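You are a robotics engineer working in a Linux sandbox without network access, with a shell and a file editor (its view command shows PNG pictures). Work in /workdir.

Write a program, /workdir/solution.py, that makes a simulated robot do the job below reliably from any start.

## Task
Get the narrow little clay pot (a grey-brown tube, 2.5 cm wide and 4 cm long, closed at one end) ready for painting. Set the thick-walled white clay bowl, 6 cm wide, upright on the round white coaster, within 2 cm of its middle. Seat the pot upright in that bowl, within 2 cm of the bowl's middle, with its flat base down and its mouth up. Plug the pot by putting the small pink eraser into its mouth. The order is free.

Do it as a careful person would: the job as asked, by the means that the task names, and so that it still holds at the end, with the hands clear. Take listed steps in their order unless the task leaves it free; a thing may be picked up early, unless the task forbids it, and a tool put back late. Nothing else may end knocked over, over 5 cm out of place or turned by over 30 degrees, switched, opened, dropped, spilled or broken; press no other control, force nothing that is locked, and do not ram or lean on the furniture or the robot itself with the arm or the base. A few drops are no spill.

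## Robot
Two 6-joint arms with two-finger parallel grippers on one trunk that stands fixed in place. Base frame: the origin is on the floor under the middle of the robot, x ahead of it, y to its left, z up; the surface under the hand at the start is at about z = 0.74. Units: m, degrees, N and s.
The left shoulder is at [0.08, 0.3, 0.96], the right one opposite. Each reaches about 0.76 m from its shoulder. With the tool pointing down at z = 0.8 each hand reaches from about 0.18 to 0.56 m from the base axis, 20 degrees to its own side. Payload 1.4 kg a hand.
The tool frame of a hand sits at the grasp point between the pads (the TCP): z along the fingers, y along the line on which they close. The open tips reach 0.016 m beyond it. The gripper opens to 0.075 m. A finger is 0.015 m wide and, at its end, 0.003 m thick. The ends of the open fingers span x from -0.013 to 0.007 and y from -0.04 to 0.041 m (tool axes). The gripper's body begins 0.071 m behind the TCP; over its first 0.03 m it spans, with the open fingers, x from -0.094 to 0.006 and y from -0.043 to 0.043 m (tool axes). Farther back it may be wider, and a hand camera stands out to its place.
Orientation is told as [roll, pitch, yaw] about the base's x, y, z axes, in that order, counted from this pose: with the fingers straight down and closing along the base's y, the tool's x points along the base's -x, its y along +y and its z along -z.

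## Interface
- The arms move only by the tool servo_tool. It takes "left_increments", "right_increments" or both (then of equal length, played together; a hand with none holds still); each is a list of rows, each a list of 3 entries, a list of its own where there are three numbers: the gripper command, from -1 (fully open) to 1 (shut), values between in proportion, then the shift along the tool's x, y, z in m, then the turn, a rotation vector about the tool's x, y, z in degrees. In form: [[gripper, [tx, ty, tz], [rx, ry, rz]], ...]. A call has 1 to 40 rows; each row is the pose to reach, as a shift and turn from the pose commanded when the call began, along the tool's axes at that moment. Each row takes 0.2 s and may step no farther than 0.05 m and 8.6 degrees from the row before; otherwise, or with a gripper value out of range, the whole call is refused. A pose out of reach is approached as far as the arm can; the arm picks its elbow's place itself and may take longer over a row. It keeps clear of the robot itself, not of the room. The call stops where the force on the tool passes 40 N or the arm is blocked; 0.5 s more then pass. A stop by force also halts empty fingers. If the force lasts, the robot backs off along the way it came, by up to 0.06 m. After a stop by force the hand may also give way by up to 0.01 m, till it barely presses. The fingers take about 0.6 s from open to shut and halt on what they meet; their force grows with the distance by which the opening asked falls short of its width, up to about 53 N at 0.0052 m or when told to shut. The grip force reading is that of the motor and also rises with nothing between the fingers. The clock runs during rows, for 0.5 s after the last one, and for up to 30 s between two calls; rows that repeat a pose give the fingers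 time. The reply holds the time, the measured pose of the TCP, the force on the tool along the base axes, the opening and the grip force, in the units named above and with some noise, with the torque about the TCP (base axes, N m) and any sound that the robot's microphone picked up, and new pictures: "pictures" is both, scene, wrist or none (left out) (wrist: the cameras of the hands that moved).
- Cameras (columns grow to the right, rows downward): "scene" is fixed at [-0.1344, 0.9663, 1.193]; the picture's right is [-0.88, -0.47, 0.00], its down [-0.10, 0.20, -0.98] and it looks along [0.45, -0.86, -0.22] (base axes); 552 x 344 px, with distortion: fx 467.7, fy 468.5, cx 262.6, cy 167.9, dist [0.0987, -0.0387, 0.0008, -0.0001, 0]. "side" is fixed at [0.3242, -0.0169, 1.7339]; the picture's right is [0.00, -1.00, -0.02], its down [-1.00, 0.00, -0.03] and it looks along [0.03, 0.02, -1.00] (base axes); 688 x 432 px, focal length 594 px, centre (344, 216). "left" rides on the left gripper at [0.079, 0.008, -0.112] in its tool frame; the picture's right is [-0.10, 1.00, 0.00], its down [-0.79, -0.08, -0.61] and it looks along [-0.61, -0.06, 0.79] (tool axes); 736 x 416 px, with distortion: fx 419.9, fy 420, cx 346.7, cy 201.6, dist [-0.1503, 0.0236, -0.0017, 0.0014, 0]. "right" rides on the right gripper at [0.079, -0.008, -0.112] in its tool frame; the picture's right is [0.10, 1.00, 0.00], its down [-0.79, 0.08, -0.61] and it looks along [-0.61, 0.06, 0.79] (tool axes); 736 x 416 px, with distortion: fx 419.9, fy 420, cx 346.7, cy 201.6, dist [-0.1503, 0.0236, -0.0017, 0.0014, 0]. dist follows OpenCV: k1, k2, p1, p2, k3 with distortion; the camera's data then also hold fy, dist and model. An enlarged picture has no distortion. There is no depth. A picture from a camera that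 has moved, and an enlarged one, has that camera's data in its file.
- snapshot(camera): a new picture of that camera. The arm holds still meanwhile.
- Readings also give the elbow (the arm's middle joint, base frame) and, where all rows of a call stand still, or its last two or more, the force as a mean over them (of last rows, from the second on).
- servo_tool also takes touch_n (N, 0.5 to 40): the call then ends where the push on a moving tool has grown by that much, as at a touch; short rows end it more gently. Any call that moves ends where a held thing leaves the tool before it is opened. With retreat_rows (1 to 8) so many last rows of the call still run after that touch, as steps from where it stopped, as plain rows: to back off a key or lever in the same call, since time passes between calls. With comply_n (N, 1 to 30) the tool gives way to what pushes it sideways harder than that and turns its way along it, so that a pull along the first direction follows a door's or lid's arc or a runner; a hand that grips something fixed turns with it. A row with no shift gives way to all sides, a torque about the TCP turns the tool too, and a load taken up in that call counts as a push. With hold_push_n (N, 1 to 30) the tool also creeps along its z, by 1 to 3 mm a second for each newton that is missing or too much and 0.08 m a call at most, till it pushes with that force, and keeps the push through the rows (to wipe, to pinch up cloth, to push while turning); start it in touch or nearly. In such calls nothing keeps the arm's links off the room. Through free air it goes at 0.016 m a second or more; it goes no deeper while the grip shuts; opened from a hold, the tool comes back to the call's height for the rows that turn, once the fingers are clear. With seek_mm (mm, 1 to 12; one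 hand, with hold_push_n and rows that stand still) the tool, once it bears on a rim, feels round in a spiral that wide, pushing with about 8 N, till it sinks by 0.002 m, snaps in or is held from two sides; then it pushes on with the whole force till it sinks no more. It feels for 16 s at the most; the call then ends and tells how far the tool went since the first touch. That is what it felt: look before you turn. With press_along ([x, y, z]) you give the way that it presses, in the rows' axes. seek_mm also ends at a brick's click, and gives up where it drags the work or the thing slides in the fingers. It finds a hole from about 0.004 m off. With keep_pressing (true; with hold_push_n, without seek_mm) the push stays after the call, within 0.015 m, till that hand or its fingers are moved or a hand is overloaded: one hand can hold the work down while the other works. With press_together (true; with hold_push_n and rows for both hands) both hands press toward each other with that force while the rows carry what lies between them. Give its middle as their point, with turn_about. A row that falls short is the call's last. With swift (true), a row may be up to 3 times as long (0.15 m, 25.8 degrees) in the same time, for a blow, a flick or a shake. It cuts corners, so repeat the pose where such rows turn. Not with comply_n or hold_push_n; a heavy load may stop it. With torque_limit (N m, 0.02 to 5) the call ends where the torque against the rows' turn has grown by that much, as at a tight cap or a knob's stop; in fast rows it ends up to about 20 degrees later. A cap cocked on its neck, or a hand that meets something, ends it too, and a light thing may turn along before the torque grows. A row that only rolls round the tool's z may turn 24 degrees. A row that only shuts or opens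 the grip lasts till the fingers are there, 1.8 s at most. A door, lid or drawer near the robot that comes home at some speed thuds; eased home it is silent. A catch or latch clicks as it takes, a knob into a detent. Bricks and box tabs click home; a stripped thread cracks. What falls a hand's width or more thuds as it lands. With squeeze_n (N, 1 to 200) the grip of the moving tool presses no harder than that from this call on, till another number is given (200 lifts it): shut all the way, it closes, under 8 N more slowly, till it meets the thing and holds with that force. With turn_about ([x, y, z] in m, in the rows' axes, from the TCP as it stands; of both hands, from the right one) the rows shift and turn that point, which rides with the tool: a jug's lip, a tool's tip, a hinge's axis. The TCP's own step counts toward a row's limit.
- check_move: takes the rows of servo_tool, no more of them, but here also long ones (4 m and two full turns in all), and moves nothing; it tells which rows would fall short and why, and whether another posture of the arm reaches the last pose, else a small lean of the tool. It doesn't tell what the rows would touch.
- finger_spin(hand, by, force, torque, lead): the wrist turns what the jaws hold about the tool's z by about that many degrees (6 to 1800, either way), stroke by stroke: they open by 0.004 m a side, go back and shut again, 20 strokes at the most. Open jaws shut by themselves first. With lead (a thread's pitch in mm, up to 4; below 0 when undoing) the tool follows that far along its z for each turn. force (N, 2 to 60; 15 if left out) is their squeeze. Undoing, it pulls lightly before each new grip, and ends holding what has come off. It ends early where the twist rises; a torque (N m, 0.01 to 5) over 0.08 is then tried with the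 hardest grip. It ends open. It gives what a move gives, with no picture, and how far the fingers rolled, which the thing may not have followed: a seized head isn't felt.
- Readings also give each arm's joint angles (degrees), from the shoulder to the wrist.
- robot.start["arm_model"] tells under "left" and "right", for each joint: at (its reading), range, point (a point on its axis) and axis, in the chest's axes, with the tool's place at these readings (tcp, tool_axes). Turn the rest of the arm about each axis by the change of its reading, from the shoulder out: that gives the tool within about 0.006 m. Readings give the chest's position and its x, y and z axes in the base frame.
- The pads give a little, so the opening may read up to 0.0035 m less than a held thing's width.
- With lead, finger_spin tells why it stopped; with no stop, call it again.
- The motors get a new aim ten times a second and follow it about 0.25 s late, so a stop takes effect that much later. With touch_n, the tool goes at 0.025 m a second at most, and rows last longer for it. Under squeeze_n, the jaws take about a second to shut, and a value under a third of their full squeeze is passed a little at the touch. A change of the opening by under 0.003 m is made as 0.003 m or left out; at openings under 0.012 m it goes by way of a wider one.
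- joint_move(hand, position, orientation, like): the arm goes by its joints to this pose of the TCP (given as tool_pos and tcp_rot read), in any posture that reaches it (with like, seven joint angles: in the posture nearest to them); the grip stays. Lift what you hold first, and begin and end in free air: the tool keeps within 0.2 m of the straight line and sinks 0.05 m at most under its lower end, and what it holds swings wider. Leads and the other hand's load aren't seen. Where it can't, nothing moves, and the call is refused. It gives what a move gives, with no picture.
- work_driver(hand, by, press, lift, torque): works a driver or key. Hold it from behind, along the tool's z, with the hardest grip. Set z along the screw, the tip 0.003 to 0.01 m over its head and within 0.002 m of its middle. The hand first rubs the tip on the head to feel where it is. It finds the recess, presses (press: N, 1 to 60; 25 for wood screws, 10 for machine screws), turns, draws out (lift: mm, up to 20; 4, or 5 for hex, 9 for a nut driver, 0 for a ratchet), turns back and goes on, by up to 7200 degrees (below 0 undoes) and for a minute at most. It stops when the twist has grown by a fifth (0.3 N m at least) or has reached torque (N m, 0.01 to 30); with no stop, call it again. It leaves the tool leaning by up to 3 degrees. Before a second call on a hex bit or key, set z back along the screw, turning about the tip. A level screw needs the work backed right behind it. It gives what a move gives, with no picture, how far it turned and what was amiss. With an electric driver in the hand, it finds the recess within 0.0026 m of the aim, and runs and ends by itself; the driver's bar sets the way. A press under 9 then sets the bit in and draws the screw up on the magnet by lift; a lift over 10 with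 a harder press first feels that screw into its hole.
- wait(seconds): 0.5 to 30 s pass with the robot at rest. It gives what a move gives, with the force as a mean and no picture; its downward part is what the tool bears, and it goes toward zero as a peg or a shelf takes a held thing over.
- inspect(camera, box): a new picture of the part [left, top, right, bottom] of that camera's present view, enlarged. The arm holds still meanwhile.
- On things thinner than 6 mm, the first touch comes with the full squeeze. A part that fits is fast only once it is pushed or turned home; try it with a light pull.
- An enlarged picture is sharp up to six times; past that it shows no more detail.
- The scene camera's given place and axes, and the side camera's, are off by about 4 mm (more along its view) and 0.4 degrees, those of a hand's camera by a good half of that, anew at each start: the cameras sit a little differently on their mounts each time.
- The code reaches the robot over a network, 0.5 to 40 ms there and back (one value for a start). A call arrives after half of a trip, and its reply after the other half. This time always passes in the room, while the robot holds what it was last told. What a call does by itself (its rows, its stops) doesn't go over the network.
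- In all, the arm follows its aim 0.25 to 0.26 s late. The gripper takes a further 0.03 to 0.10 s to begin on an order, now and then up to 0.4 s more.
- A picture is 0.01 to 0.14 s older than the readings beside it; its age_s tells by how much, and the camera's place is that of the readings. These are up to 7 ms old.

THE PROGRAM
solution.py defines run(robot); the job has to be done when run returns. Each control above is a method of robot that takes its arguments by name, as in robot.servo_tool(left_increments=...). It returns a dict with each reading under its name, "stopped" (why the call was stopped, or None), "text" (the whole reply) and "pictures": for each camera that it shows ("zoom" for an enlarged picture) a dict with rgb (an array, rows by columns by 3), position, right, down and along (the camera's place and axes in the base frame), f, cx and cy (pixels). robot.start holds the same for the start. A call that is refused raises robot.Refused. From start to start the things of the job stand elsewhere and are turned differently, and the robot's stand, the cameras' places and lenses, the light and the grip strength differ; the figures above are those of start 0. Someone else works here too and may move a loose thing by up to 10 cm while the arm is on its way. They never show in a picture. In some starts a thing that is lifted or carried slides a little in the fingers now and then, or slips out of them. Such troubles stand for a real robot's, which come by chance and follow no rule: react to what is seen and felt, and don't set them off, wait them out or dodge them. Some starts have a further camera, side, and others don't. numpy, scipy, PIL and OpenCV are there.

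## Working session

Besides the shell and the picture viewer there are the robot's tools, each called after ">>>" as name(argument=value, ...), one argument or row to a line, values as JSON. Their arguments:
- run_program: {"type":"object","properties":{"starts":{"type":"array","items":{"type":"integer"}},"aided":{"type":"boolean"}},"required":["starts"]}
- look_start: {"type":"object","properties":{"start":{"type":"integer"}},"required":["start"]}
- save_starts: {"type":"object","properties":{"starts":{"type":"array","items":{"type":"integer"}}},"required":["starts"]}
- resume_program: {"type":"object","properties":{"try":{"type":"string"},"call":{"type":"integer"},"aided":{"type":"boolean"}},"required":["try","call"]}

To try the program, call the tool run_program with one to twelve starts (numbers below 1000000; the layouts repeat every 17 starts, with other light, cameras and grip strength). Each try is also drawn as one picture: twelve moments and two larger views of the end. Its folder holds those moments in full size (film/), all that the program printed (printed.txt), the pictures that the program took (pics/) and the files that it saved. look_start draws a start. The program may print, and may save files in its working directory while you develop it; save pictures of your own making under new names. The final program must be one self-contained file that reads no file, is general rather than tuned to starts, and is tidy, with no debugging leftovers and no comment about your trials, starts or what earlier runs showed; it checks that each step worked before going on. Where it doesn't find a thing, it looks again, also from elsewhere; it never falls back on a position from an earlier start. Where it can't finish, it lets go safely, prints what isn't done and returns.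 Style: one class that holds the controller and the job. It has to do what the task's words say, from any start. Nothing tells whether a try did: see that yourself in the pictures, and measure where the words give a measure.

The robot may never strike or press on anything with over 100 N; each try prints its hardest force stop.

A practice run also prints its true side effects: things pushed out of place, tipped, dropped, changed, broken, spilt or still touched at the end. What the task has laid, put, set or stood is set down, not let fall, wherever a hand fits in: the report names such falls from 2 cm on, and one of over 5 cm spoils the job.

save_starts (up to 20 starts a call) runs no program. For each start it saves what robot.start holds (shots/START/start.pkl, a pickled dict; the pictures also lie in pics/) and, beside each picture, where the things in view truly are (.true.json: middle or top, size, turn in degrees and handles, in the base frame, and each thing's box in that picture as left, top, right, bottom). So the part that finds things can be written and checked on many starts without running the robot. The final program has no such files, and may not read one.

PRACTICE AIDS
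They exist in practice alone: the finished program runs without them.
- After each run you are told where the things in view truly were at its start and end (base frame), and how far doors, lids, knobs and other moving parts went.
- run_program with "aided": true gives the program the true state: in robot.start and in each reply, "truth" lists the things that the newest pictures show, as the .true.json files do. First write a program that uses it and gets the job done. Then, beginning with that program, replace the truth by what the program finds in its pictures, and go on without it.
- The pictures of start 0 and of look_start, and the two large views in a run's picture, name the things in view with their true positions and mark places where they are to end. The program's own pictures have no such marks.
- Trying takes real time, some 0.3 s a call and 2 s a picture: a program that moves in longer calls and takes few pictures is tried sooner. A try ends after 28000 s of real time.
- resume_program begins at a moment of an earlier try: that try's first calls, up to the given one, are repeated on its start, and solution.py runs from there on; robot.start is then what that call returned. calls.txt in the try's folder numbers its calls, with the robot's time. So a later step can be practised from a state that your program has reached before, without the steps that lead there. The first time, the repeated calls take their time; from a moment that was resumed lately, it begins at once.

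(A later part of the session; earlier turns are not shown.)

```bash
cd /workdir; cat > dev/cams.py <<'E'
import json,glob,pickle,sys
import numpy as np
np.set_printoptions(precision=3,suppress=True,linewidth=200)
for s in sorted(int(x.split('/')[1]) for x in glob.glob('shots/*')):
    d=pickle.load(open(f'shots/{s}/start.pkl','rb'))
    T={}
    for f in glob.glob(f'shots/{s}/pics/*.true.json'):
        for t in json.load(open(f))['things']:
            T.setdefault(t['name'],t)
    P=d['pictures']
    o=[]
    for c in ['scene','side']:
        if c in P: o.append(f"{c} {P[c]['position']} {P[c]['rgb'].shape[:2]} f{P[c]['f']:.0f}")
    p=P['left']
    Rt=np.array(d['arm_model']['left']['tool_axes'])
    o.append(f"L {p['rgb'].shape[:2]} f{p['f']:.0f} {Rt@(p['position']-d['left_tool_pos'])} {Rt@p['along']} {p.get('dist',[0])[0]} {p.get('model')}")
    t=T.get('tall clay pot')
    print(s,' | '.join(o), t and (t['centre'],t['tilt']))
E
python3 dev/cams.py
```

```text
0 scene [-0.134  0.966  1.193] (344, 552) f468 | side [ 0.324 -0.017  1.734] (432, 688) f594 | L (416, 736) f420 [ 0.078  0.007 -0.112] [-0.608 -0.058  0.791] -0.1503 radial ([0.458, -0.097, 0.753], 88)
1 scene [ 0.699 -0.748  1.202] (344, 552) f468 | side [ 0.184 -0.266  1.74 ] (432, 688) f594 | L (416, 736) f420 [ 0.082  0.008 -0.112] [-0.61  -0.059  0.79 ] -0.1503 radial ([0.458, 0.003, 0.753], 88)
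2 scene [-0.009  0.607  1.107] (344, 552) f468 | side [0.181 0.119 1.682] (432, 688) f579 | L (416, 736) f420 [ 0.079  0.007 -0.112] [-0.608 -0.06   0.792] -0.1503 radial ([0.508, -0.097, 0.753], 88)
3 scene [0.785 0.632 1.217] (344, 552) f392 | side [ 0.278 -0.06   1.72 ] (432, 688) f594 | L (416, 736) f420 [ 0.079  0.009 -0.112] [-0.609 -0.059  0.791] -0.1503 radial ([0.547, -0.115, 0.752], 88)
4 scene [-0.006  0.681  1.123] (344, 552) f468 | side [0.26  0.053 1.747] (432, 688) f443 | L (416, 736) f420 [ 0.078  0.008 -0.112] [-0.609 -0.06   0.791] -0.1503 radial ([0.408, -0.197, 0.753], 88)
5 scene [ 0.759 -0.654  1.261] (344, 552) f400 | side [ 0.299 -0.168  1.708] (432, 688) f581 | L (416, 736) f420 [ 0.081  0.008 -0.112] [-0.608 -0.059  0.792] -0.1503 radial ([0.559, -0.116, 0.76], 0)
6 scene [0.763 0.674 1.169] (344, 552) f356 | side [0.487 0.107 1.743] (432, 688) f519 | L (416, 736) f420 [ 0.081  0.009 -0.112] [-0.609 -0.059  0.791] -0.1503 radial ([0.507, -0.062, 0.76], 0)
7 scene [-0.01  -0.69   1.129] (344, 552) f457 | side [0.27 0.08 1.75] (432, 688) f425 | L (416, 736) f420 [ 0.078  0.008 -0.112] [-0.609 -0.06   0.791] -0.1503 radial ([0.408, -0.207, 0.76], 0)
8 scene [0.766 0.605 1.29 ] (344, 552) f348 | side [ 0.307 -0.149  1.743] (432, 688) f510 | L (416, 736) f420 [ 0.081  0.007 -0.112] [-0.61 -0.06  0.79] -0.1503 radial ([0.469, -0.05, 0.752], 89)
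9 scene [0.734 0.702 1.172] (344, 552) f411 | side [ 0.475 -0.069  1.743] (432, 688) f594 | L (416, 736) f420 [ 0.081  0.009 -0.112] [-0.609 -0.058  0.791] -0.1503 radial ([0.561, -0.172, 0.76], 0)
10 scene [ 0.047 -0.706  1.198] (344, 552) f468 | side [ 0.111 -0.131  1.725] (432, 688) f594 | L (416, 736) f420 [ 0.079  0.006 -0.112] [-0.609 -0.06   0.791] -0.1503 radial ([0.411, -0.069, 0.76], 0)
11 scene [ 0.746 -1.08   1.409] (344, 552) f468 | side [ 0.615 -0.132  1.796] (432, 688) f594 | L (416, 736) f420 [ 0.081  0.009 -0.112] [-0.608 -0.058  0.792] -0.1503 radial ([0.562, -0.066, 0.76], 0)
12 scene [ 0.659 -0.682  1.281] (344, 552) f468 | side [0.641 0.064 1.724] (432, 688) f578 | L (416, 736) f420 [ 0.08   0.009 -0.112] [-0.609 -0.059  0.791] -0.1503 radial ([0.469, 0.003, 0.752], 88)
13 scene [0.668 0.636 1.272] (344, 552) f371 | side [0.232 0.008 1.72 ] (432, 688) f594 | L (416, 736) f420 [ 0.078  0.008 -0.112] [-0.61  -0.061  0.79 ] -0.1503 radial ([0.458, -0.097, 0.753], 88)
14 scene [0.639 1.036 1.198] (344, 552) f462 | side [ 0.24  -0.008  1.868] (432, 688) f496 | L (416, 736) f420 [ 0.08   0.006 -0.112] [-0.61  -0.058  0.79 ] -0.1503 radial ([0.556, -0.009, 0.76], 0)
15 scene [ 0.537 -0.73   1.229] (344, 552) f375 | side [ 0.332 -0.172  1.722] (432, 688) f520 | L (416, 736) f420 [ 0.08   0.009 -0.112] [-0.609 -0.061  0.791] -0.1503 radial ([0.553, -0.193, 0.752], 89)
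16 scene [ 0.692 -0.661  1.274] (344, 552) f444 | side [ 0.388 -0.203  1.709] (432, 688) f594 | L (416, 736) f420 [ 0.081  0.007 -0.112] [-0.61  -0.062  0.79 ] -0.1503 radial ([0.507, -0.097, 0.753], 88)
17 scene [ 0.01  -0.641  1.17 ] (344, 552) f468 | side [0.277 0.149 1.714] (432, 688) f478 | L (416, 736) f420 [ 0.079  0.009 -0.112] [-0.609 -0.059  0.791] -0.1503 radial ([0.458, -0.097, 0.753], 88)
18 scene [0.594 1.158 1.151] (344, 552) f468 | side [0.283 0.131 1.792] (432, 688) f594 | L (416, 736) f420 [ 0.078  0.008 -0.112] [-0.609 -0.058  0.791] -0.1503 radial ([0.458, 0.003, 0.753], 88)
19 scene [ 0.745 -0.628  1.265] (344, 552) f432 | side [ 0.259 -0.146  1.7  ] (432, 688) f594 | L (416, 736) f420 [ 0.08   0.006 -0.112] [-0.61  -0.059  0.79 ] -0.1503 radial ([0.508, -0.097, 0.753], 88)
20 scene [0.661 1.03  1.33 ] (344, 552) f468 | side [ 0.349 -0.13   1.721] (432, 688) f535 | L (416, 736) f420 [ 0.078  0.007 -0.112] [-0.611 -0.06   0.789] -0.1503 radial ([0.547, -0.115, 0.752], 88)
21 scene [-0.106 -1.005  1.219] (344, 552) f468 | side [0.171 0.029 1.729] (432, 688) f594 | L (416, 736) f420 [ 0.079  0.009 -0.112] [-0.609 -0.059  0.791] -0.1503 radial ([0.408, -0.197, 0.753], 88)
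22 scene [ 0.529 -1.034  1.404] (344, 552) f468 | side [ 0.615 -0.023  1.728] (432, 688) f594 | L (416, 736) f420 [ 0.078  0.007 -0.112] [-0.607 -0.059  0.792] -0.1503 radial ([0.559, -0.116, 0.76], 0)
23 scene [ 0.124 -0.674  1.22 ] (344, 552) f434 | side [0.195 0.037 1.716] (432, 688) f594 | L (416, 736) f420 [ 0.08   0.006 -0.112] [-0.61 -0.06  0.79] -0.1503 radial ([0.507, -0.062, 0.76], 0)
24 scene [0.637 1.077 1.148] (344, 552) f468 | side [ 0.178 -0.186  1.719] (432, 688) f594 | L (416, 736) f420 [ 0.081  0.009 -0.112] [-0.609 -0.059  0.791] -0.1503 radial ([0.408, -0.207, 0.76], 0)
25 scene [ 0.092 -0.694  1.204] (344, 552) f468 | side [ 0.31  -0.089  1.751] (432, 688) f546 | L (416, 736) f420 [ 0.081  0.008 -0.112] [-0.609 -0.06   0.791] -0.1503 radial ([0.469, -0.05, 0.752], 89)
26 scene [0.568 0.7   1.283] (344, 552) f399 | side [ 0.353 -0.201  1.707] (432, 688) f558 | L (416, 736) f420 [ 0.078  0.008 -0.112] [-0.608 -0.061  0.791] -0.1503 radial ([0.561, -0.172, 0.76], 0)
27 scene [0.097 1.101 1.185] (344, 552) f468 | side [0.319 0.069 1.767] (432, 688) f510 | L (416, 736) f420 [ 0.081  0.007 -0.112] [-0.609 -0.06   0.791] -0.1503 radial ([0.411, -0.069, 0.76], 0)
28 scene [ 0.659 -0.755  1.303] (344, 552) f468 | side [ 0.192 -0.041  1.755] (432, 688) f594 | L (416, 736) f420 [ 0.08   0.006 -0.112] [-0.61 -0.06  0.79] -0.1503 radial ([0.562, -0.066, 0.76], 0)
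29 scene [0.026 0.666 1.2  ] (344, 552) f423 | side [0.169 0.015 1.735] (432, 688) f594 | L (416, 736) f420 [ 0.081  0.009 -0.112] [-0.61  -0.059  0.79 ] -0.1503 radial ([0.469, 0.003, 0.752], 88)
30 scene [0.761 1.381 1.45 ] (344, 552) f468 | side [0.253 0.12  1.714] (432, 688) f497 | L (416, 736) f420 [ 0.079  0.007 -0.112] [-0.609 -0.058  0.791] -0.1503 radial ([0.458, -0.097, 0.753], 88)
31 scene [0.741 0.828 1.15 ] (344, 552) f354 | side [ 0.294 -0.07   1.793] (432, 688) f544 | L (416, 736) f420 [ 0.08   0.007 -0.112] [-0.609 -0.06   0.791] -0.1503 radial ([0.556, -0.009, 0.76], 0)
32 scene [0.652 0.735 1.138] (344, 552) f429 | side [0.468 0.065 1.749] (432, 688) f586 | L (416, 736) f420 [ 0.078  0.006 -0.112] [-0.609 -0.059  0.791] -0.1503 radial ([0.553, -0.193, 0.752], 89)
33 scene [ 0.492 -0.755  1.085] (344, 552) f398 | side [0.384 0.03  1.735] (432, 688) f580 | L (416, 736) f420 [ 0.079  0.006 -0.112] [-0.609 -0.06   0.791] -0.1503 radial ([0.507, -0.097, 0.753], 88)
34 scene [0.703 0.682 1.096] (344, 552) f388 | side [0.156 0.163 1.685] (432, 688) f558 | L (416, 736) f420 [ 0.078  0.008 -0.112] [-0.609 -0.059  0.791] -0.1503 radial ([0.458, -0.097, 0.753], 88)
35 scene [0.762 0.703 1.244] (344, 552) f344 | side [0.34  0.109 1.802] (432, 688) f566 | L (416, 736) f420 [ 0.081  0.008 -0.112] [-0.61  -0.061  0.79 ] -0.1503 radial ([0.458, 0.003, 0.753], 88)
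36 scene [0.727 0.678 1.152] (344, 552) f382 | side [ 0.207 -0.034  1.703] (432, 688) f594 | L (416, 736) f420 [ 0.081  0.007 -0.112] [-0.609 -0.06   0.791] -0.1503 radial ([0.508, -0.097, 0.753], 88)
```

```bash
cd /workdir; cat > dev/kin.py <<'E'
import numpy as np, pickle
from scipy.spatial.transform import Rotation as Rot
from scipy.optimize import least_squares
R0=np.diag([-1.,1,-1])
def rpy2R(r): return Rot.from_euler('xyz',r,degrees=True).as_matrix()@R0
class Arm:
    def __init__(s,m,chest=np.array([0,0,.96])):
        k=[0,1,3,4,5,6]
        s.at=np.array(m['at'])[k]; s.rng=np.array(m['range'])[k]; s.pt=np.array(m['point'])[k]+chest
        s.ax=np.array(m['axis'])[k]; s.ax/=np.linalg.norm(s.ax,axis=1)[:,None]
        s.tcp=np.array(m['tcp'])+chest; s.R=np.array(m['tool_axes']).T
    def fk(s,q):
        R=np.eye(3); t=np.zeros(3)
        for i in range(6):
            Ri=Rot.from_rotvec(s.ax[i]*np.radians(q[i]-s.at[i])).as_matrix()
            t=t+R@(s.pt[i]-Ri@s.pt[i]); R=R@Ri
        return R@s.tcp+t,R@s.R
    def ik(s,p,R,q0=None):
        def f(q):
            a,B=s.fk(q); return np.r_[a-p,0.2*Rot.from_matrix(B@R.T).as_rotvec()]
        r=least_squares(f,np.clip(s.at if q0 is None else q0,s.rng[:,0]+1,s.rng[:,1]-1),bounds=(s.rng[:,0],s.rng[:,1]))
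        return r.x,np.linalg.norm(r.fun)
if __name__=='__main__':
    np.set_printoptions(precision=3,suppress=True,linewidth=200)
    d=pickle.load(open('shots/0/start.pkl','rb'))
    A=Arm(d['arm_model']['left'])
    print(rpy2R(d['left_tcp_rot']),A.R)
    def ori(yaw,pitch): return Rot.from_euler('yz',[pitch,yaw],degrees=True).as_matrix()@R0
    # max radial reach from J1 for tilt and roll
    for z in (0.755,0.85):
      for tilt in (20,0,-10,-20,-30,-45,-60):
        o=[]
        for roll in (0,45,90):
            best=[]
            for r in np.arange(0.2,0.8,0.01):
                R=Rot.from_euler('zy',[roll,tilt],degrees=True).as_matrix()@R0
                q,e=A.ik(np.array([0.06+r,0.3,z]),R)
                if e<1e-3: best.append(r)
            o.append((round(min(best),2),round(max(best),2)) if best else None)
        print(z,tilt,[tuple(map(float,x)) if x else None for x in o])
E
python3 dev/kin.py
cat > solution.py <<'E'
import numpy as np, pickle
from scipy.spatial.transform import Rotation as Rot
R0=np.diag([-1.,1,-1])
def rpy2R(r): return Rot.from_euler('xyz',r,degrees=True).as_matrix()@R0
def ori(yaw,pitch): return Rot.from_euler('yz',[pitch,yaw],degrees=True).as_matrix()@R0
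class J:
    def __init__(s,robot):
        s.r=robot; s.last=robot.start; s.log=[]
    def keep(s,tag,rep):
        s.log.append((tag,dict(rep)))
        if 'left_tool_pos' in rep: s.last=rep
        return rep
    def pose(s,h): return np.array(s.last[h+'_tool_pos']),rpy2R(s.last[h+'_tcp_rot'])
    def move(s,h,p,R,g=-1,pic='none',tag='move'):
        p0,Ra=s.pose(h)
        d=Ra.T@(np.array(p)-p0); w=Rot.from_matrix(Ra.T@R).as_rotvec(degrees=True)
        n=int(max(2,np.ceil(np.linalg.norm(d)/0.03),np.ceil(np.linalg.norm(w)/6)))
        rows=[[g,(d*k/n).tolist(),(w*k/n).tolist()] for k in list(range(1,n+1))+[n]]
        rep=s.keep(tag,s.r.servo_tool(**{h+'_increments':rows},pictures=pic))
        p1,R1=s.pose(h)
        print(tag,h,'err mm',np.round((p1-p)*1000,1),'deg',np.round(Rot.from_matrix(R1@R.T).as_rotvec(degrees=True),2),rep['stopped'],rep[h+'_wrist_force'],rep[h+'_joint angles'])
        return rep
def proj(c,p):
    d=np.array(p)-c['position']; z=d@c['along']
    return c['cx']+c['f']*(d@c['right'])/z, c['cy']+c['f']*(d@c['down'])/z
def run(robot):
    j=J(robot)
    print(type(robot.start['truth']),str(robot.start['truth'])[:300])
    T={t['name']:t for t in robot.start['truth']}
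    P=robot.start['pictures']
    for cam in ['side','scene']:
        u,v=proj(P[cam],T['round clay coaster']['centre'])
        rep=j.keep('z',robot.inspect(camera=cam,box=[int(u-90),int(v-55),int(u+90),int(v+55)]))
        print(rep['text']); print({k:(v if k!='rgb' else v.shape) for k,v in rep['pictures']['zoom'].items()})
    e=np.array(T['pink eraser']['centre']); b=np.array(T['clay pinch bowl']['centre']); p=np.array(T['tall clay pot']['centre'])
    def look(h,c,yaw,pitch,back,w=60):
        R=ori(yaw,pitch); al=R@np.array([-0.577,0,0.817])
        for i in range(2): j.move(h,c-al*back,R)
        rep=j.keep('snap',robot.snapshot(camera=h))
        u,v=proj(rep['pictures'][h],c)
        rep=j.keep('zoom',robot.inspect(camera=h,box=[int(u-w*1.77),int(v-w),int(u+w*1.77),int(v+w)]))
        return rep
    look('left',e+[0,0,0.0],-20,-5,0.09)
    rep=look('left',e+[0,0,0.01],-20,-35,0.1)
    print(rep['text']); print({k:(v if k!='rgb' else v.shape) for k,v in rep['pictures']['zoom'].items()})
    look('left',b+[0,0,0.01],-20,-35,0.1,80)
    look('left',b,-20,15,0.09,80)
    j.move('left',[0.4,0.3,0.89],ori(0,0))
    look('right',p,20,-5,0.09)
    look('right',p,70,-10,0.11)
    look('right',p,0,-30,0.1)
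    j.move('right',[0.4,-0.2,0.93],ori(70,-40))
    j.move('left',[0.42,0.05,0.9],ori(0,0))
    j.keep('snap',robot.snapshot(camera='right'))
    u,v=proj(P['scene'],[0.42,0.05,0.97])
    j.keep('zoom',robot.inspect(camera='scene',box=[int(u-120),int(v-75),int(u+120),int(v+75)]))
    pickle.dump(j.log,open('log.pkl','wb'))
E
```

```text
[[-1.     0.    -0.009]
 [ 0.     1.     0.005]
 [ 0.009  0.005 -1.   ]] [[-1.    -0.001 -0.009]
 [-0.001  1.     0.005]
 [ 0.009  0.005 -1.   ]]
0.755 20 [(0.2, 0.4), (0.2, 0.41), (0.2, 0.44)]
0.755 0 [(0.2, 0.49), (0.2, 0.5), (0.2, 0.53)]
0.755 -10 [(0.2, 0.53), (0.2, 0.54), (0.2, 0.57)]
0.755 -20 [(0.2, 0.57), (0.2, 0.58), (0.2, 0.61)]
0.755 -30 [(0.2, 0.61), (0.2, 0.62), (0.22, 0.65)]
0.755 -45 [(0.25, 0.67), (0.25, 0.68), (0.26, 0.7)]
0.755 -60 [(0.32, 0.72), (0.34, 0.72), (0.37, 0.73)]
0.85 20 [(0.2, 0.37), (0.2, 0.38), (0.2, 0.4)]
0.85 0 [(0.2, 0.47), (0.2, 0.48), (0.2, 0.51)]
0.85 -10 [(0.2, 0.51), (0.2, 0.53), (0.2, 0.56)]
0.85 -20 [(0.2, 0.56), (0.2, 0.57), (0.2, 0.6)]
0.85 -30 [(0.2, 0.6), (0.2, 0.61), (0.2, 0.64)]
0.85 -45 [(0.2, 0.66), (0.2, 0.67), (0.24, 0.7)]
0.85 -60 [(0.28, 0.72), (0.29, 0.72), (0.31, 0.74)]
```

>>> run_program(
  starts=[0],
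  aided=true,
)

```text
start 0: the program ran to its end; ended at 32 s after 35 calls; force stops 0; side effects: none; picture: runs/003_start0/film.png
truly, at the start (base frame, m): clay pinch bowl middle [0.467, 0.112, 0.751], turned -90.0 degrees; round clay coaster middle [0.495, -0.015, 0.744], turned -90.0 degrees; tall clay pot middle [0.458, -0.097, 0.753], turned -170.0 degrees; pink eraser middle [0.535, 0.14, 0.753], turned -91.0 degrees; sanding sponge middle [0.443, 0.273, 0.753]; terracotta clay pack middle [0.46, -0.2, 0.755], turned -90.0 degrees; front end flap middle [0.568, -0.341, 0.892], turned to 22.0 degrees (shut -90.0, open 22.0); yellow slip cup middle [0.535, -0.221, 0.756], turned -90.0 degrees; emery cloth middle [0.541, 0.35, 0.743], its own corners [[0.491, 0.376, 0.755], [0.447, 0.304, 0.744], [0.658, 0.337, 0.745], [0.624, 0.384, 0.74]], 100% lying open; round sponge middle [0.483, -0.451, 0.754]; paper towel middle [0.506, 0.146, 0.74], its own corners [[0.433, 0.225, 0.74], [0.441, 0.042, 0.74], [0.596, 0.054, 0.74], [0.56, 0.266, 0.74]], 100% lying open; clay pack middle [0.628, -0.334, 0.774], turned -85.0 degrees; pink sponge middle [0.6, 0.435, 0.756]; clay stopper middle [0.461, 0.073, 0.748], turned -90.0 degrees; paper towel middle [0.512, 0.086, 0.741], its own corners [[0.429, 0.22, 0.74], [0.452, -0.088, 0.74], [0.631, -0.007, 0.74], [0.592, 0.231, 0.741]], 100% lying open; near side flap middle [0.689, -0.226, 0.871], turned to 78.0 degrees (shut -90.0, open 78.0)
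truly, at the end (base frame, m): clay pinch bowl middle [0.467, 0.112, 0.751], turned -90.0 degrees; round clay coaster middle [0.495, -0.015, 0.744], turned -90.0 degrees; tall clay pot middle [0.458, -0.097, 0.753], turned -170.0 degrees; pink eraser middle [0.535, 0.14, 0.753], turned -91.0 degrees; clay stopper middle [0.461, 0.073, 0.748], turned -90.0 degrees; terracotta clay pack middle [0.46, -0.2, 0.755], turned -90.0 degrees; small clay dish middle [0.51, 0.047, 0.747], turned -90.0 degrees; paper towel middle [0.512, 0.086, 0.741], its own corners [[0.429, 0.22, 0.74], [0.452, -0.088, 0.74], [0.631, -0.007, 0.74], [0.592, 0.231, 0.741]], 100% lying open; paper towel middle [0.506, 0.146, 0.74], its own corners [[0.433, 0.225, 0.74], [0.441, 0.042, 0.74], [0.596, 0.054, 0.74], [0.56, 0.266, 0.74]], 100% lying open; toothpick middle [0.565, 0.043, 0.742], turned -168.0 degrees; clay coil middle [0.558, -0.009, 0.745], turned -132.0 degrees; front end flap middle [0.568, -0.341, 0.892], turned to 22.0 degrees (shut -90.0, open 22.0); yellow slip cup middle [0.535, -0.221, 0.756], turned -90.0 degrees; steel pottery rib middle [0.575, -0.039, 0.741], turned -90.0 degrees; steel modelling tool middle [0.606, 0.131, 0.743], turned 91.0 degrees; sanding sponge middle [0.443, 0.273, 0.753]
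truly, parts that move: front end flap turns from -90 (shut) to 22 (open) degrees: 22 at the start, 22 to 22 on the way, 22 at the end; near side flap turns from -90 (shut) to 78 (open) degrees: 78 at the start, 78 to 78 on the way, 78 at the end
8, -0.9752]), 'along': array([ 0.4544, -0.8629, -0.2213]), 'f': 1442.3, 'cx': 393.7, 'cy': -34.8, 'age_s': 0.018, 'rgb': (347, 552, 3)}
move left err mm [-0.9  1.6  2.9] deg [-0.07 -0.19  0.3 ] None [-9.4, 3.6, 0.1] [18.3, 49.3, 0.0, 69.2, 56.3, 89.8, -1.3]
move left err mm [-0.5  0.4  0.5] deg [-0.09  0.03  0.19] None [-4.8, 2.6, 0.5] [18.4, 49.8, 0.0, 68.9, 56.3, 89.8, -1.3]
move left err mm [ 1.6 -1.4 -7.9] deg [ 0.28  0.54 -0.14] None [2.9, -0.6, -1.6] [18.1, 26.5, 0.0, 124.2, -5.0, 88.9, -1.7]
move left err mm [ 1.1 -1.1  1.3] deg [ 0.01 -0.22 -0.14] None [1.8, -1.9, -2.3] [18.1, 24.5, 0.0, 124.9, -4.6, 88.9, -1.7]
3.40 times; it has an f, cx and cy of its own
{'position': array([0.3301, 0.2228, 0.8436]), 'right': array([0.4176, 0.9067, 0.0595]), 'down': array([ 0.2453, -0.1755,  0.9534]), 'along': array([ 0.8749, -0.3836, -0.2956]), 'f': 1429.0, 'cx': 333.8, 'cy': 282.6, 'age_s': 0.034, 'rgb': (416, 736, 3)}
move left err mm [-1.1  3.2  0.4] deg [ 0.18  0.25 -0.44] None [3.7, -1.4, -3.2] [26.8, 16.1, 0.0, 138.6, -9.3, 93.6, 5.2]
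move left err mm [-2.1  0.5  0.5] deg [ 0.15  0.16 -0.04] None [1.2, 1.6, 0.4] [27.4, 16.1, 0.0, 138.6, -9.3, 94.2, 6.0]
move left err mm [-1.  -2.3  6.9] deg [-0.69 -2.2   0.28] None [-1.1, 0.1, 1.7] [24.6, 65.5, 0.0, 38.7, 88.4, 89.0, 4.8]
move left err mm [-2.6 -0.3 -0.6] deg [-0.58 -1.6   0.1 ] None [-2.7, 0.1, 1.0] [24.5, 65.8, 0.0, 40.0, 87.4, 89.0, 4.5]
move left err mm [ 1.9  0.1 -5.1] deg [0.1 0.8 0.2] None [4.0, -0.1, 0.2] [0.0, 28.6, 0.0, 90.7, 61.6, 90.1, 0.2]
move right err mm [-1.1 -0.9  3.3] deg [0.32 0.01 0.03] None [-2.2, -1.0, -0.5] [27.4, 37.1, 0.0, 90.6, 47.2, 90.3, 7.3]
move right err mm [-0.6 -0.1  0.2] deg [0.09 0.03 0.21] None [-4.1, -2.6, 0.6] [27.5, 37.7, 0.0, 90.4, 46.9, 90.6, 7.3]
move right err mm [ 0.7  0.3 -7.6] deg [-0.9   0.44 -0.28] None [4.8, 2.6, -1.4] [21.1, 34.8, 0.0, 94.6, 44.7, 83.2, -48.2]
move right err mm [0.4 0.1 0.1] deg [-0.03 -0.09 -0.02] None [1.1, 1.4, 0.2] [20.8, 33.3, 0.0, 95.1, 45.0, 82.5, -48.8]
move right err mm [ 0.4 -0.1  2.8] deg [0.43 0.4  0.45] None [1.4, -0.4, -0.1] [37.4, 21.8, 0.0, 125.5, 8.1, 106.9, 33.3]
move right err mm [1.1 0.6 2.8] deg [ 0.09 -0.5  -0.05] None [1.9, -0.3, 0.6] [37.8, 21.8, 0.0, 125.8, 7.4, 108.1, 33.9]
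move right err mm [-2.9  0.6  0.3] deg [-0.23 -0.33 -0.62] None [-0.8, 1.8, -0.3] [6.0, 5.0, 0.0, 114.4, 39.8, 55.2, -56.9]
move left err mm [-3.   1.9  7.7] deg [-0.6 -0.2 -0.1] None [-4.4, 4.0, -0.9] [31.6, 48.5, 0.0, 52.3, 78.7, 89.5, 31.5]
```

```bash
cd /workdir; ls runs/003_start0 runs/003_start0/*/; head -c 1800 runs/003_start0/printed.txt; cat > dev/tile.py <<'E'
import sys
from PIL import Image, ImageDraw
def tile(files,out,cols=2,w=736):
    ims=[]
    for f in files:
        im=Image.open(f).convert('RGB') if isinstance(f,str) else Image.fromarray(f)
        im=im.resize((w,int(im.height*w/im.width)),Image.LANCZOS)
        if isinstance(f,str): ImageDraw.Draw(im).text((3,3),f.split('/')[-1],fill=(255,255,0))
        ims.append(im)
    h=max(i.height for i in ims)
    W=Image.new('RGB',(w*cols,h*((len(ims)+cols-1)//cols)))
    for i,c in enumerate(ims): W.paste(c,(w*(i%cols),h*(i//cols)))
    W.save(out)
if __name__=='__main__': tile(sys.argv[4:],sys.argv[1],int(sys.argv[2]),int(sys.argv[3]))
E
```

```text
runs/003_start0:
calls.txt
film
film.png
log.pkl
pics
printed.txt
solution.py

runs/003_start0/film/:
00_0s.png
01_5s.png
02_5s.png
03_11s.png
04_11s.png
05_17s.png
06_17s.png
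07_22s.png
08_22s.png
09_30s.png
10_30s.png
11_32s.png

runs/003_start0/pics/:
000_left.json
000_left.png
000_right.json
000_right.png
000_scene.json
000_scene.png
000_side.json
000_side.png
001_zoom.json
001_zoom.png
002_zoom.json
002_zoom.png
005_left.json
005_left.png
006_zoom.json
006_zoom.png
010_left.json
010_left.png
011_zoom.json
011_zoom.png
014_left.json
014_left.png
015_zoom.json
015_zoom.png
019_left.json
019_left.png
020_zoom.json
020_zoom.png
025_right.json
025_right.png
026_zoom.json
026_zoom.png
029_right.json
029_right.png
030_zoom.json
030_zoom.png
034_right.json
034_right.png
035_zoom.json
035_zoom.png
039_right.json
039_right.png
040_zoom.json
040_zoom.png
<class 'list'> [{'name': 'clay pinch bowl', 'centre': [0.467, 0.112, 0.751], 'size': [0.059, 0.058, 0.02], 'yaw': -90.0, 'tilt': 0, 'foot_top_z': [0.741, 0.761]}, {'name': 'round clay coaster', 'centre': [0.495, -0.015, 0.744], 'size': [0.076, 0.077, 0.007], 'yaw': -90.0, 'tilt': 0, 'foot_top_z': [0.741, 0.748]}, 
3.82 times; it has an f, cx and cy of its own
{'position': array([ 0.3242, -0.0169,  1.7339]), 'right': array([ 0.    , -0.9998, -0.0199]), 'down': array([-9.996e-01,  6.000e-04, -2.820e-02]), 'along': array([ 0.0282,  0.0198, -0.9994]), 'f': 2268.3, 'cx': 305.8, 'cy': 544.7, 'age_s': 0.034, 'rgb': (432, 688, 3)}
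3.08 times; it has an f, cx and cy of its own
{'position': array([-0.1344,  0.9663,  1.193 ]), 'right': array([-0.8848, -0.4659,  0.    ]), 'down': array([-0.1031,  0.1958, -0.9752]), 'along': array([ 0.4544, -0.8629, -0.2213]), 'f': 1442.3, 'cx': 393.7, 'cy': -34.8, 'age_s': 0.018, 'rgb': (347, 552, 3)}
move left err mm [-0.9  1.6  2.9] deg [-0.07 -0.19  0.3 ] None [-9.4, 3.6, 0.1] [18.3, 49.3, 0.0, 69.2, 56.3, 89.8, -1.3]
move left err mm [-0.5  0.4  0.5] deg [-0.09  0.03  0.19] None [-4.8, 2.6, 0.5] [18.4, 49.8, 0.0, 68.9, 56.3, 89.8, -1.3]
move left err mm [ 1.6 -1.4 -7.9] deg [ 0.28  0.54 -0.14] None [2.9, -0.6, -1.6] [18.1, 26.5, 0.0, 124.2, -5.0, 88.9, -1.7]
move left err mm [ 1.1 -1.1  1.3] deg [ 0.01 -0.22 -0.14] None [1.8, -1.9, -2.3] [18.1, 24.5, 0.0, 124.9, -4.6, 88.9, -1.7]
3.40 times; it has an f, cx and cy of its own
{'position': array([0.3301, 0.2228, 0.8436]), 'right': array([0.4176, 0.9067, 0.0595]), 'down': array([ 0.2453, -0.1755,  0.9534]), 'along': array([ 0.8749, -0.3836, -0.2956]), 'f': 1429.0, 'cx': 333.8, 'cy': 282.6, 'age_s': 0.034, 'rgb': (416, 736, 3)}
move left err mm [-1.1  3.2  0.4] deg [ 0.18  0.25 -0.44] None [3.7, -1
```

```bash
cd /workdir; P=runs/003_start0/pics; python3 dev/tile.py view/a.png 2 736 $P/001_zoom.png $P/002_zoom.png $P/005_left.png $P/006_zoom.png $P/010_left.png $P/011_zoom.png $P/015_zoom.png $P/020_zoom.png;  python3 dev/tile.py view/b.png 2 736 $P/025_right.png $P/026_zoom.png $P/030_zoom.png $P/035_zoom.png $P/039_right.png $P/040_zoom.png
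```

```text
(no output)
```

View /workdir/view/a.png

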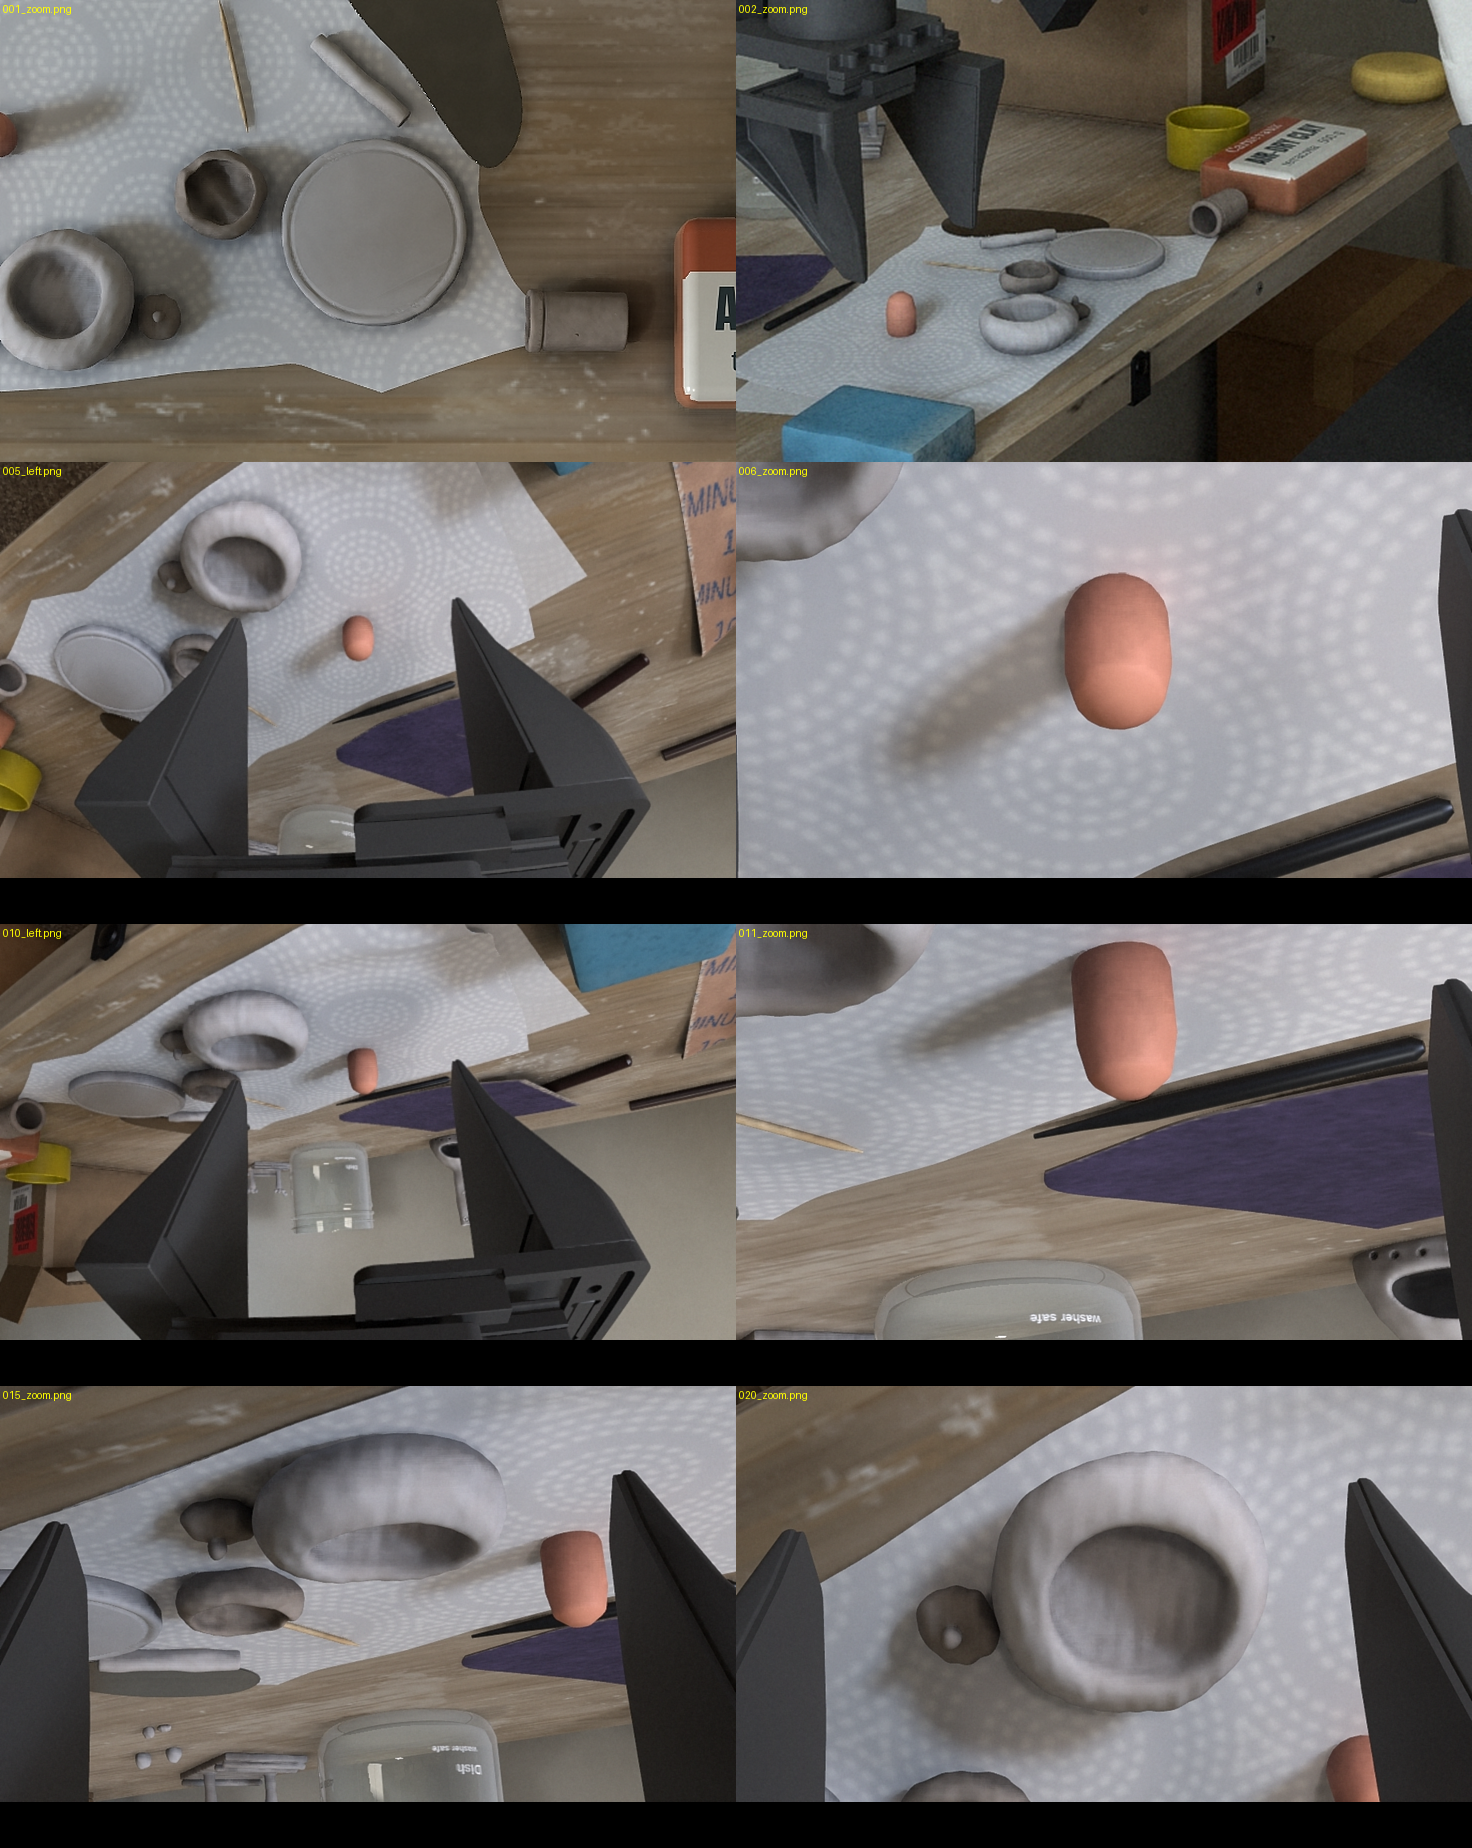

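View /workdir/view/b.png

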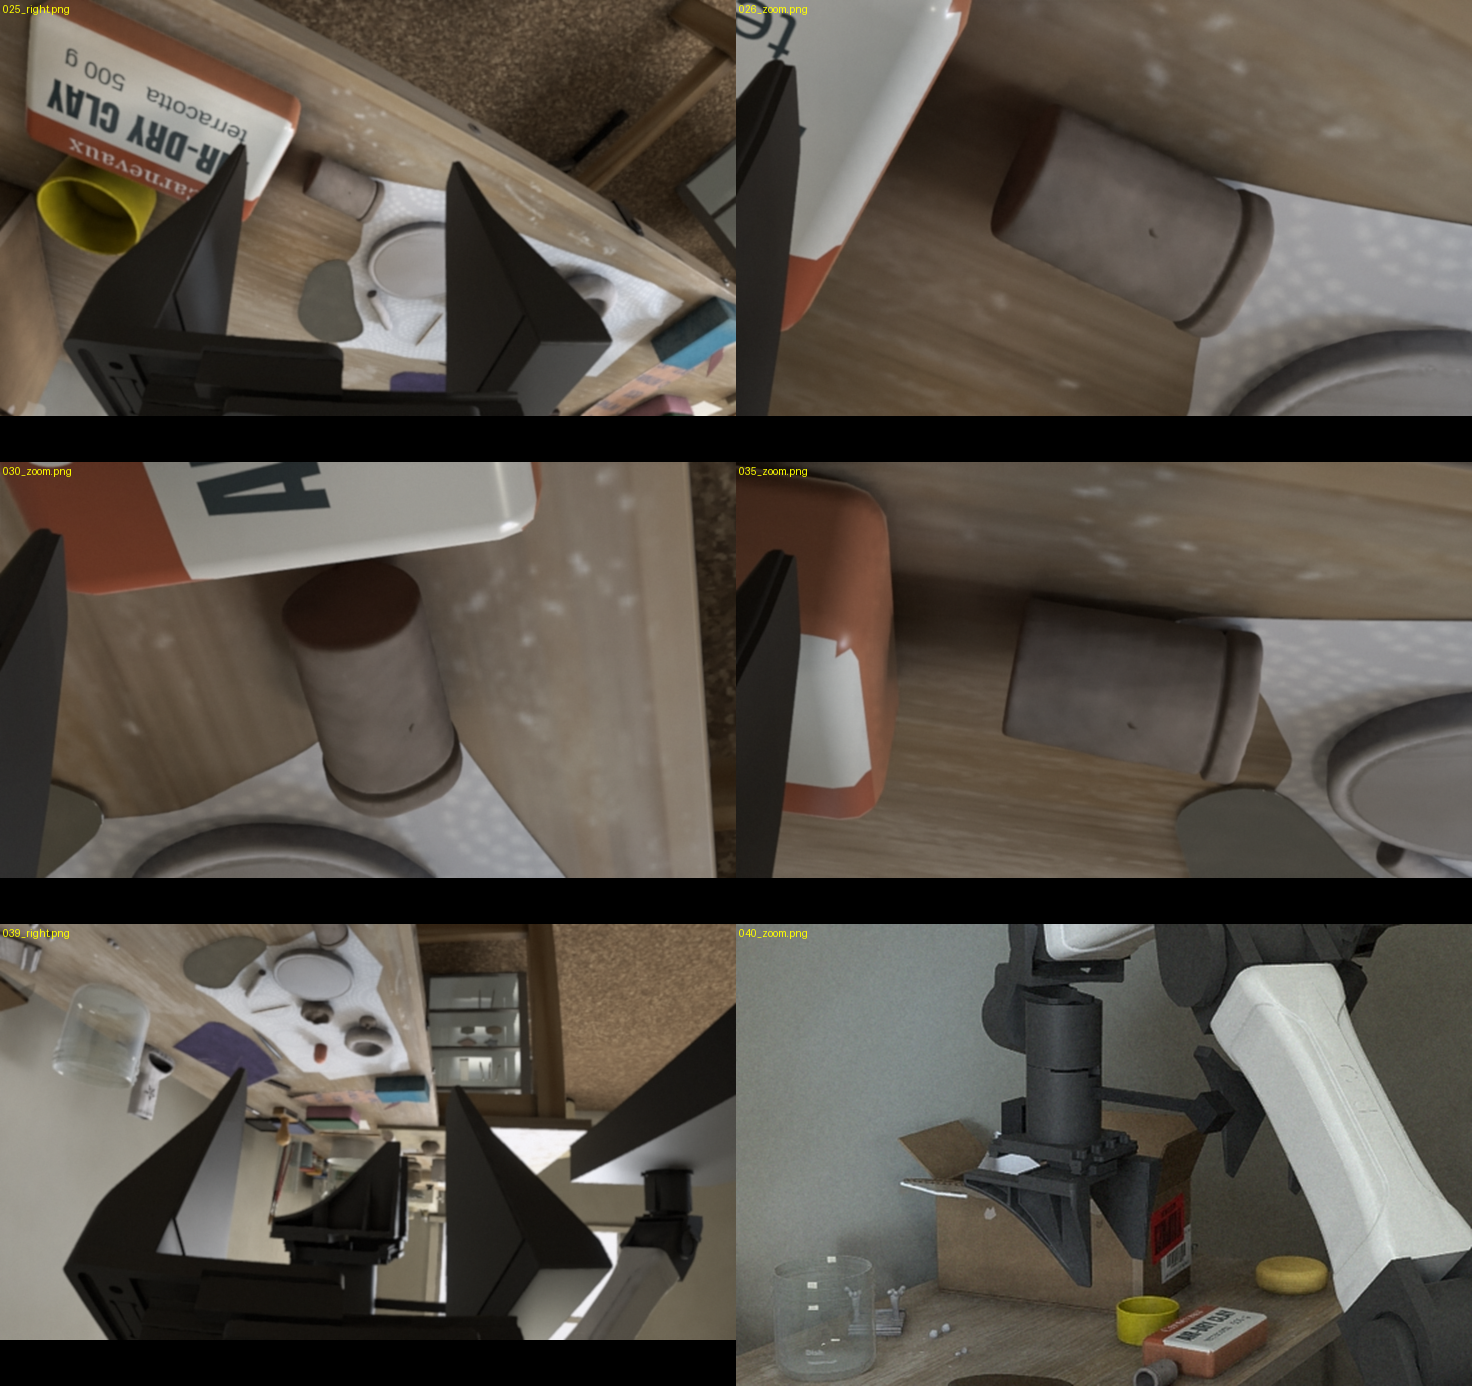

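```bash
cd /workdir; df -h . | tail -1; cat > dev/fing.py <<'E'
import pickle,numpy as np,cv2
from tile import tile
np.set_printoptions(precision=4,suppress=True,linewidth=200)
out=[]
for h in ['left','right']:
    ims=[pickle.load(open(f'shots/{s}/start.pkl','rb'))['pictures'][h]['rgb'] for s in range(37)]
    A=np.array(ims).astype(np.float32)
    out.append(np.clip(np.percentile(A,90,axis=0)*1.2,0,255).astype(np.uint8))
    out.append(np.clip(A.mean(0)*1.5,0,255).astype(np.uint8))
tile(out,'view/a.png',2,736)
E
PYTHONPATH=dev python3 dev/fing.py
cat > solution.py <<'E'
import numpy as np, pickle
from scipy.spatial.transform import Rotation as Rot
R0=np.diag([-1.,1,-1])
def rpy2R(r): return Rot.from_euler('xyz',r,degrees=True).as_matrix()@R0
def ori(yaw,pitch): return Rot.from_euler('yz',[pitch,yaw],degrees=True).as_matrix()@R0
class J:
    def __init__(s,robot):
        s.r=robot; s.last=robot.start; s.log=[('start',dict(robot.start),dict(robot.start))]
    def keep(s,tag,rep):
        if 'left_tool_pos' in rep: s.last=rep
        s.log.append((tag,dict(rep),{k:v for k,v in s.last.items() if k!='pictures'}))
        return rep
    def pose(s,h): return np.array(s.last[h+'_tool_pos']),rpy2R(s.last[h+'_tcp_rot'])
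    def move(s,G,g=-1,pic='none',tag='move'):
        D={}
        for h,(p,R) in G.items():
            p0,Ra=s.pose(h)
            D[h]=Ra.T@(np.array(p)-p0),Rot.from_matrix(Ra.T@R).as_rotvec(degrees=True)
        n=int(max(max(2,np.ceil(np.linalg.norm(d)/0.03),np.ceil(np.linalg.norm(w)/6)) for d,w in D.values()))
        rows={h+'_increments':[[g,(d*k/n).tolist(),(w*k/n).tolist()] for k in list(range(1,n+1))+[n,n]] for h,(d,w) in D.items()}
        rep=s.keep(tag,s.r.servo_tool(**rows,pictures=pic))
        if rep['stopped']: print(rep['stopped'])
        return rep
def proj(c,p):
    d=np.array(p)-c['position']; z=d@c['along']
    return c['cx']+c['f']*(d@c['right'])/z, c['cy']+c['f']*(d@c['down'])/z
def run(robot):
    j=J(robot)
    T={t['name']:t for t in robot.start['truth']}
    for x,y,z,yaw,pit in [(.36,.27,.98,-10,5),(.36,.2,.98,-20,5),(.38,.13,.97,-20,5),(.45,.14,.97,-20,0),(.45,.22,.97,-10,0)]:
        j.move({'left':([x,y,z],ori(-yaw*-1,pit)),'right':([x,-y,z],ori(-yaw,pit))},pic='wrist',tag='survey')
    j.move({'left':([.36,.3,.95],ori(0,0)),'right':([.36,-.3,.95],ori(0,0))})
    e=np.array(T['pink eraser']['centre']); b=np.array(T['clay pinch bowl']['centre']); p=np.array(T['tall clay pot']['centre']); c=np.array(T['round clay coaster']['centre'])
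    def look(h,c,dyaw,pitch,back,w=45,tag=''):
        yaw=np.degrees(np.arctan2(c[1]-(.3 if h=='left' else -.3),c[0]-.06))+dyaw
        R=ori(yaw,pitch); al=R@np.array([-0.577,0,0.817])
        rep=j.move({h:(c-al*back,R)},pic='wrist',tag='look '+tag)
        if w:
            u,v=proj(rep['pictures'][h],c)
            j.keep('zoom '+tag,robot.inspect(camera=h,box=[int(u-w*1.77),int(v-w),int(u+w*1.77),int(v+w)]))
    for a in [(0,-10,.14,0),(0,-25,.09,50),(0,-40,.09,50),(40,-25,.11,0)]: look('left',e,*a,tag='eraser')
    for a in [(0,-10,.14,0),(0,-25,.1,70),(-30,-35,.11,70)]: look('left',b,*a,tag='bowl')
    for a in [(0,-35,.12,0),(0,-45,.13,0)]: look('left',c,*a,tag='coaster')
    j.move({'left':([.36,.3,.95],ori(0,0))})
    for a in [(0,0,.14,0),(0,-10,.1,60),(0,-40,.1,60),(70,10,.12,60),(90,25,.12,60)]: look('right',p,*a,tag='pot')
    for a in [(0,-15,.12,90),(0,-40,.12,90)]: look('right',c,*a,tag='coaster')
    if 'side' in robot.start['pictures']:
        j.move({'right':([.3,-.35,.95],ori(0,0))})
        for q in (p,b):
            u,v=proj(robot.start['pictures']['side'],q)
            j.keep('zoom side',robot.inspect(camera='side',box=[int(u-57),int(v-36),int(u+57),int(v+36)]))
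    pickle.dump(j.log,open('log.pkl','wb'))
E
```

```text
/dev/vda        252G  1.6G   80G   2% /Traceback (most recent call last):
  File "/workdir/dev/fing.py", line 1, in <module>
    import pickle,numpy as np,cv2
ModuleNotFoundError: No module named 'cv2'
```

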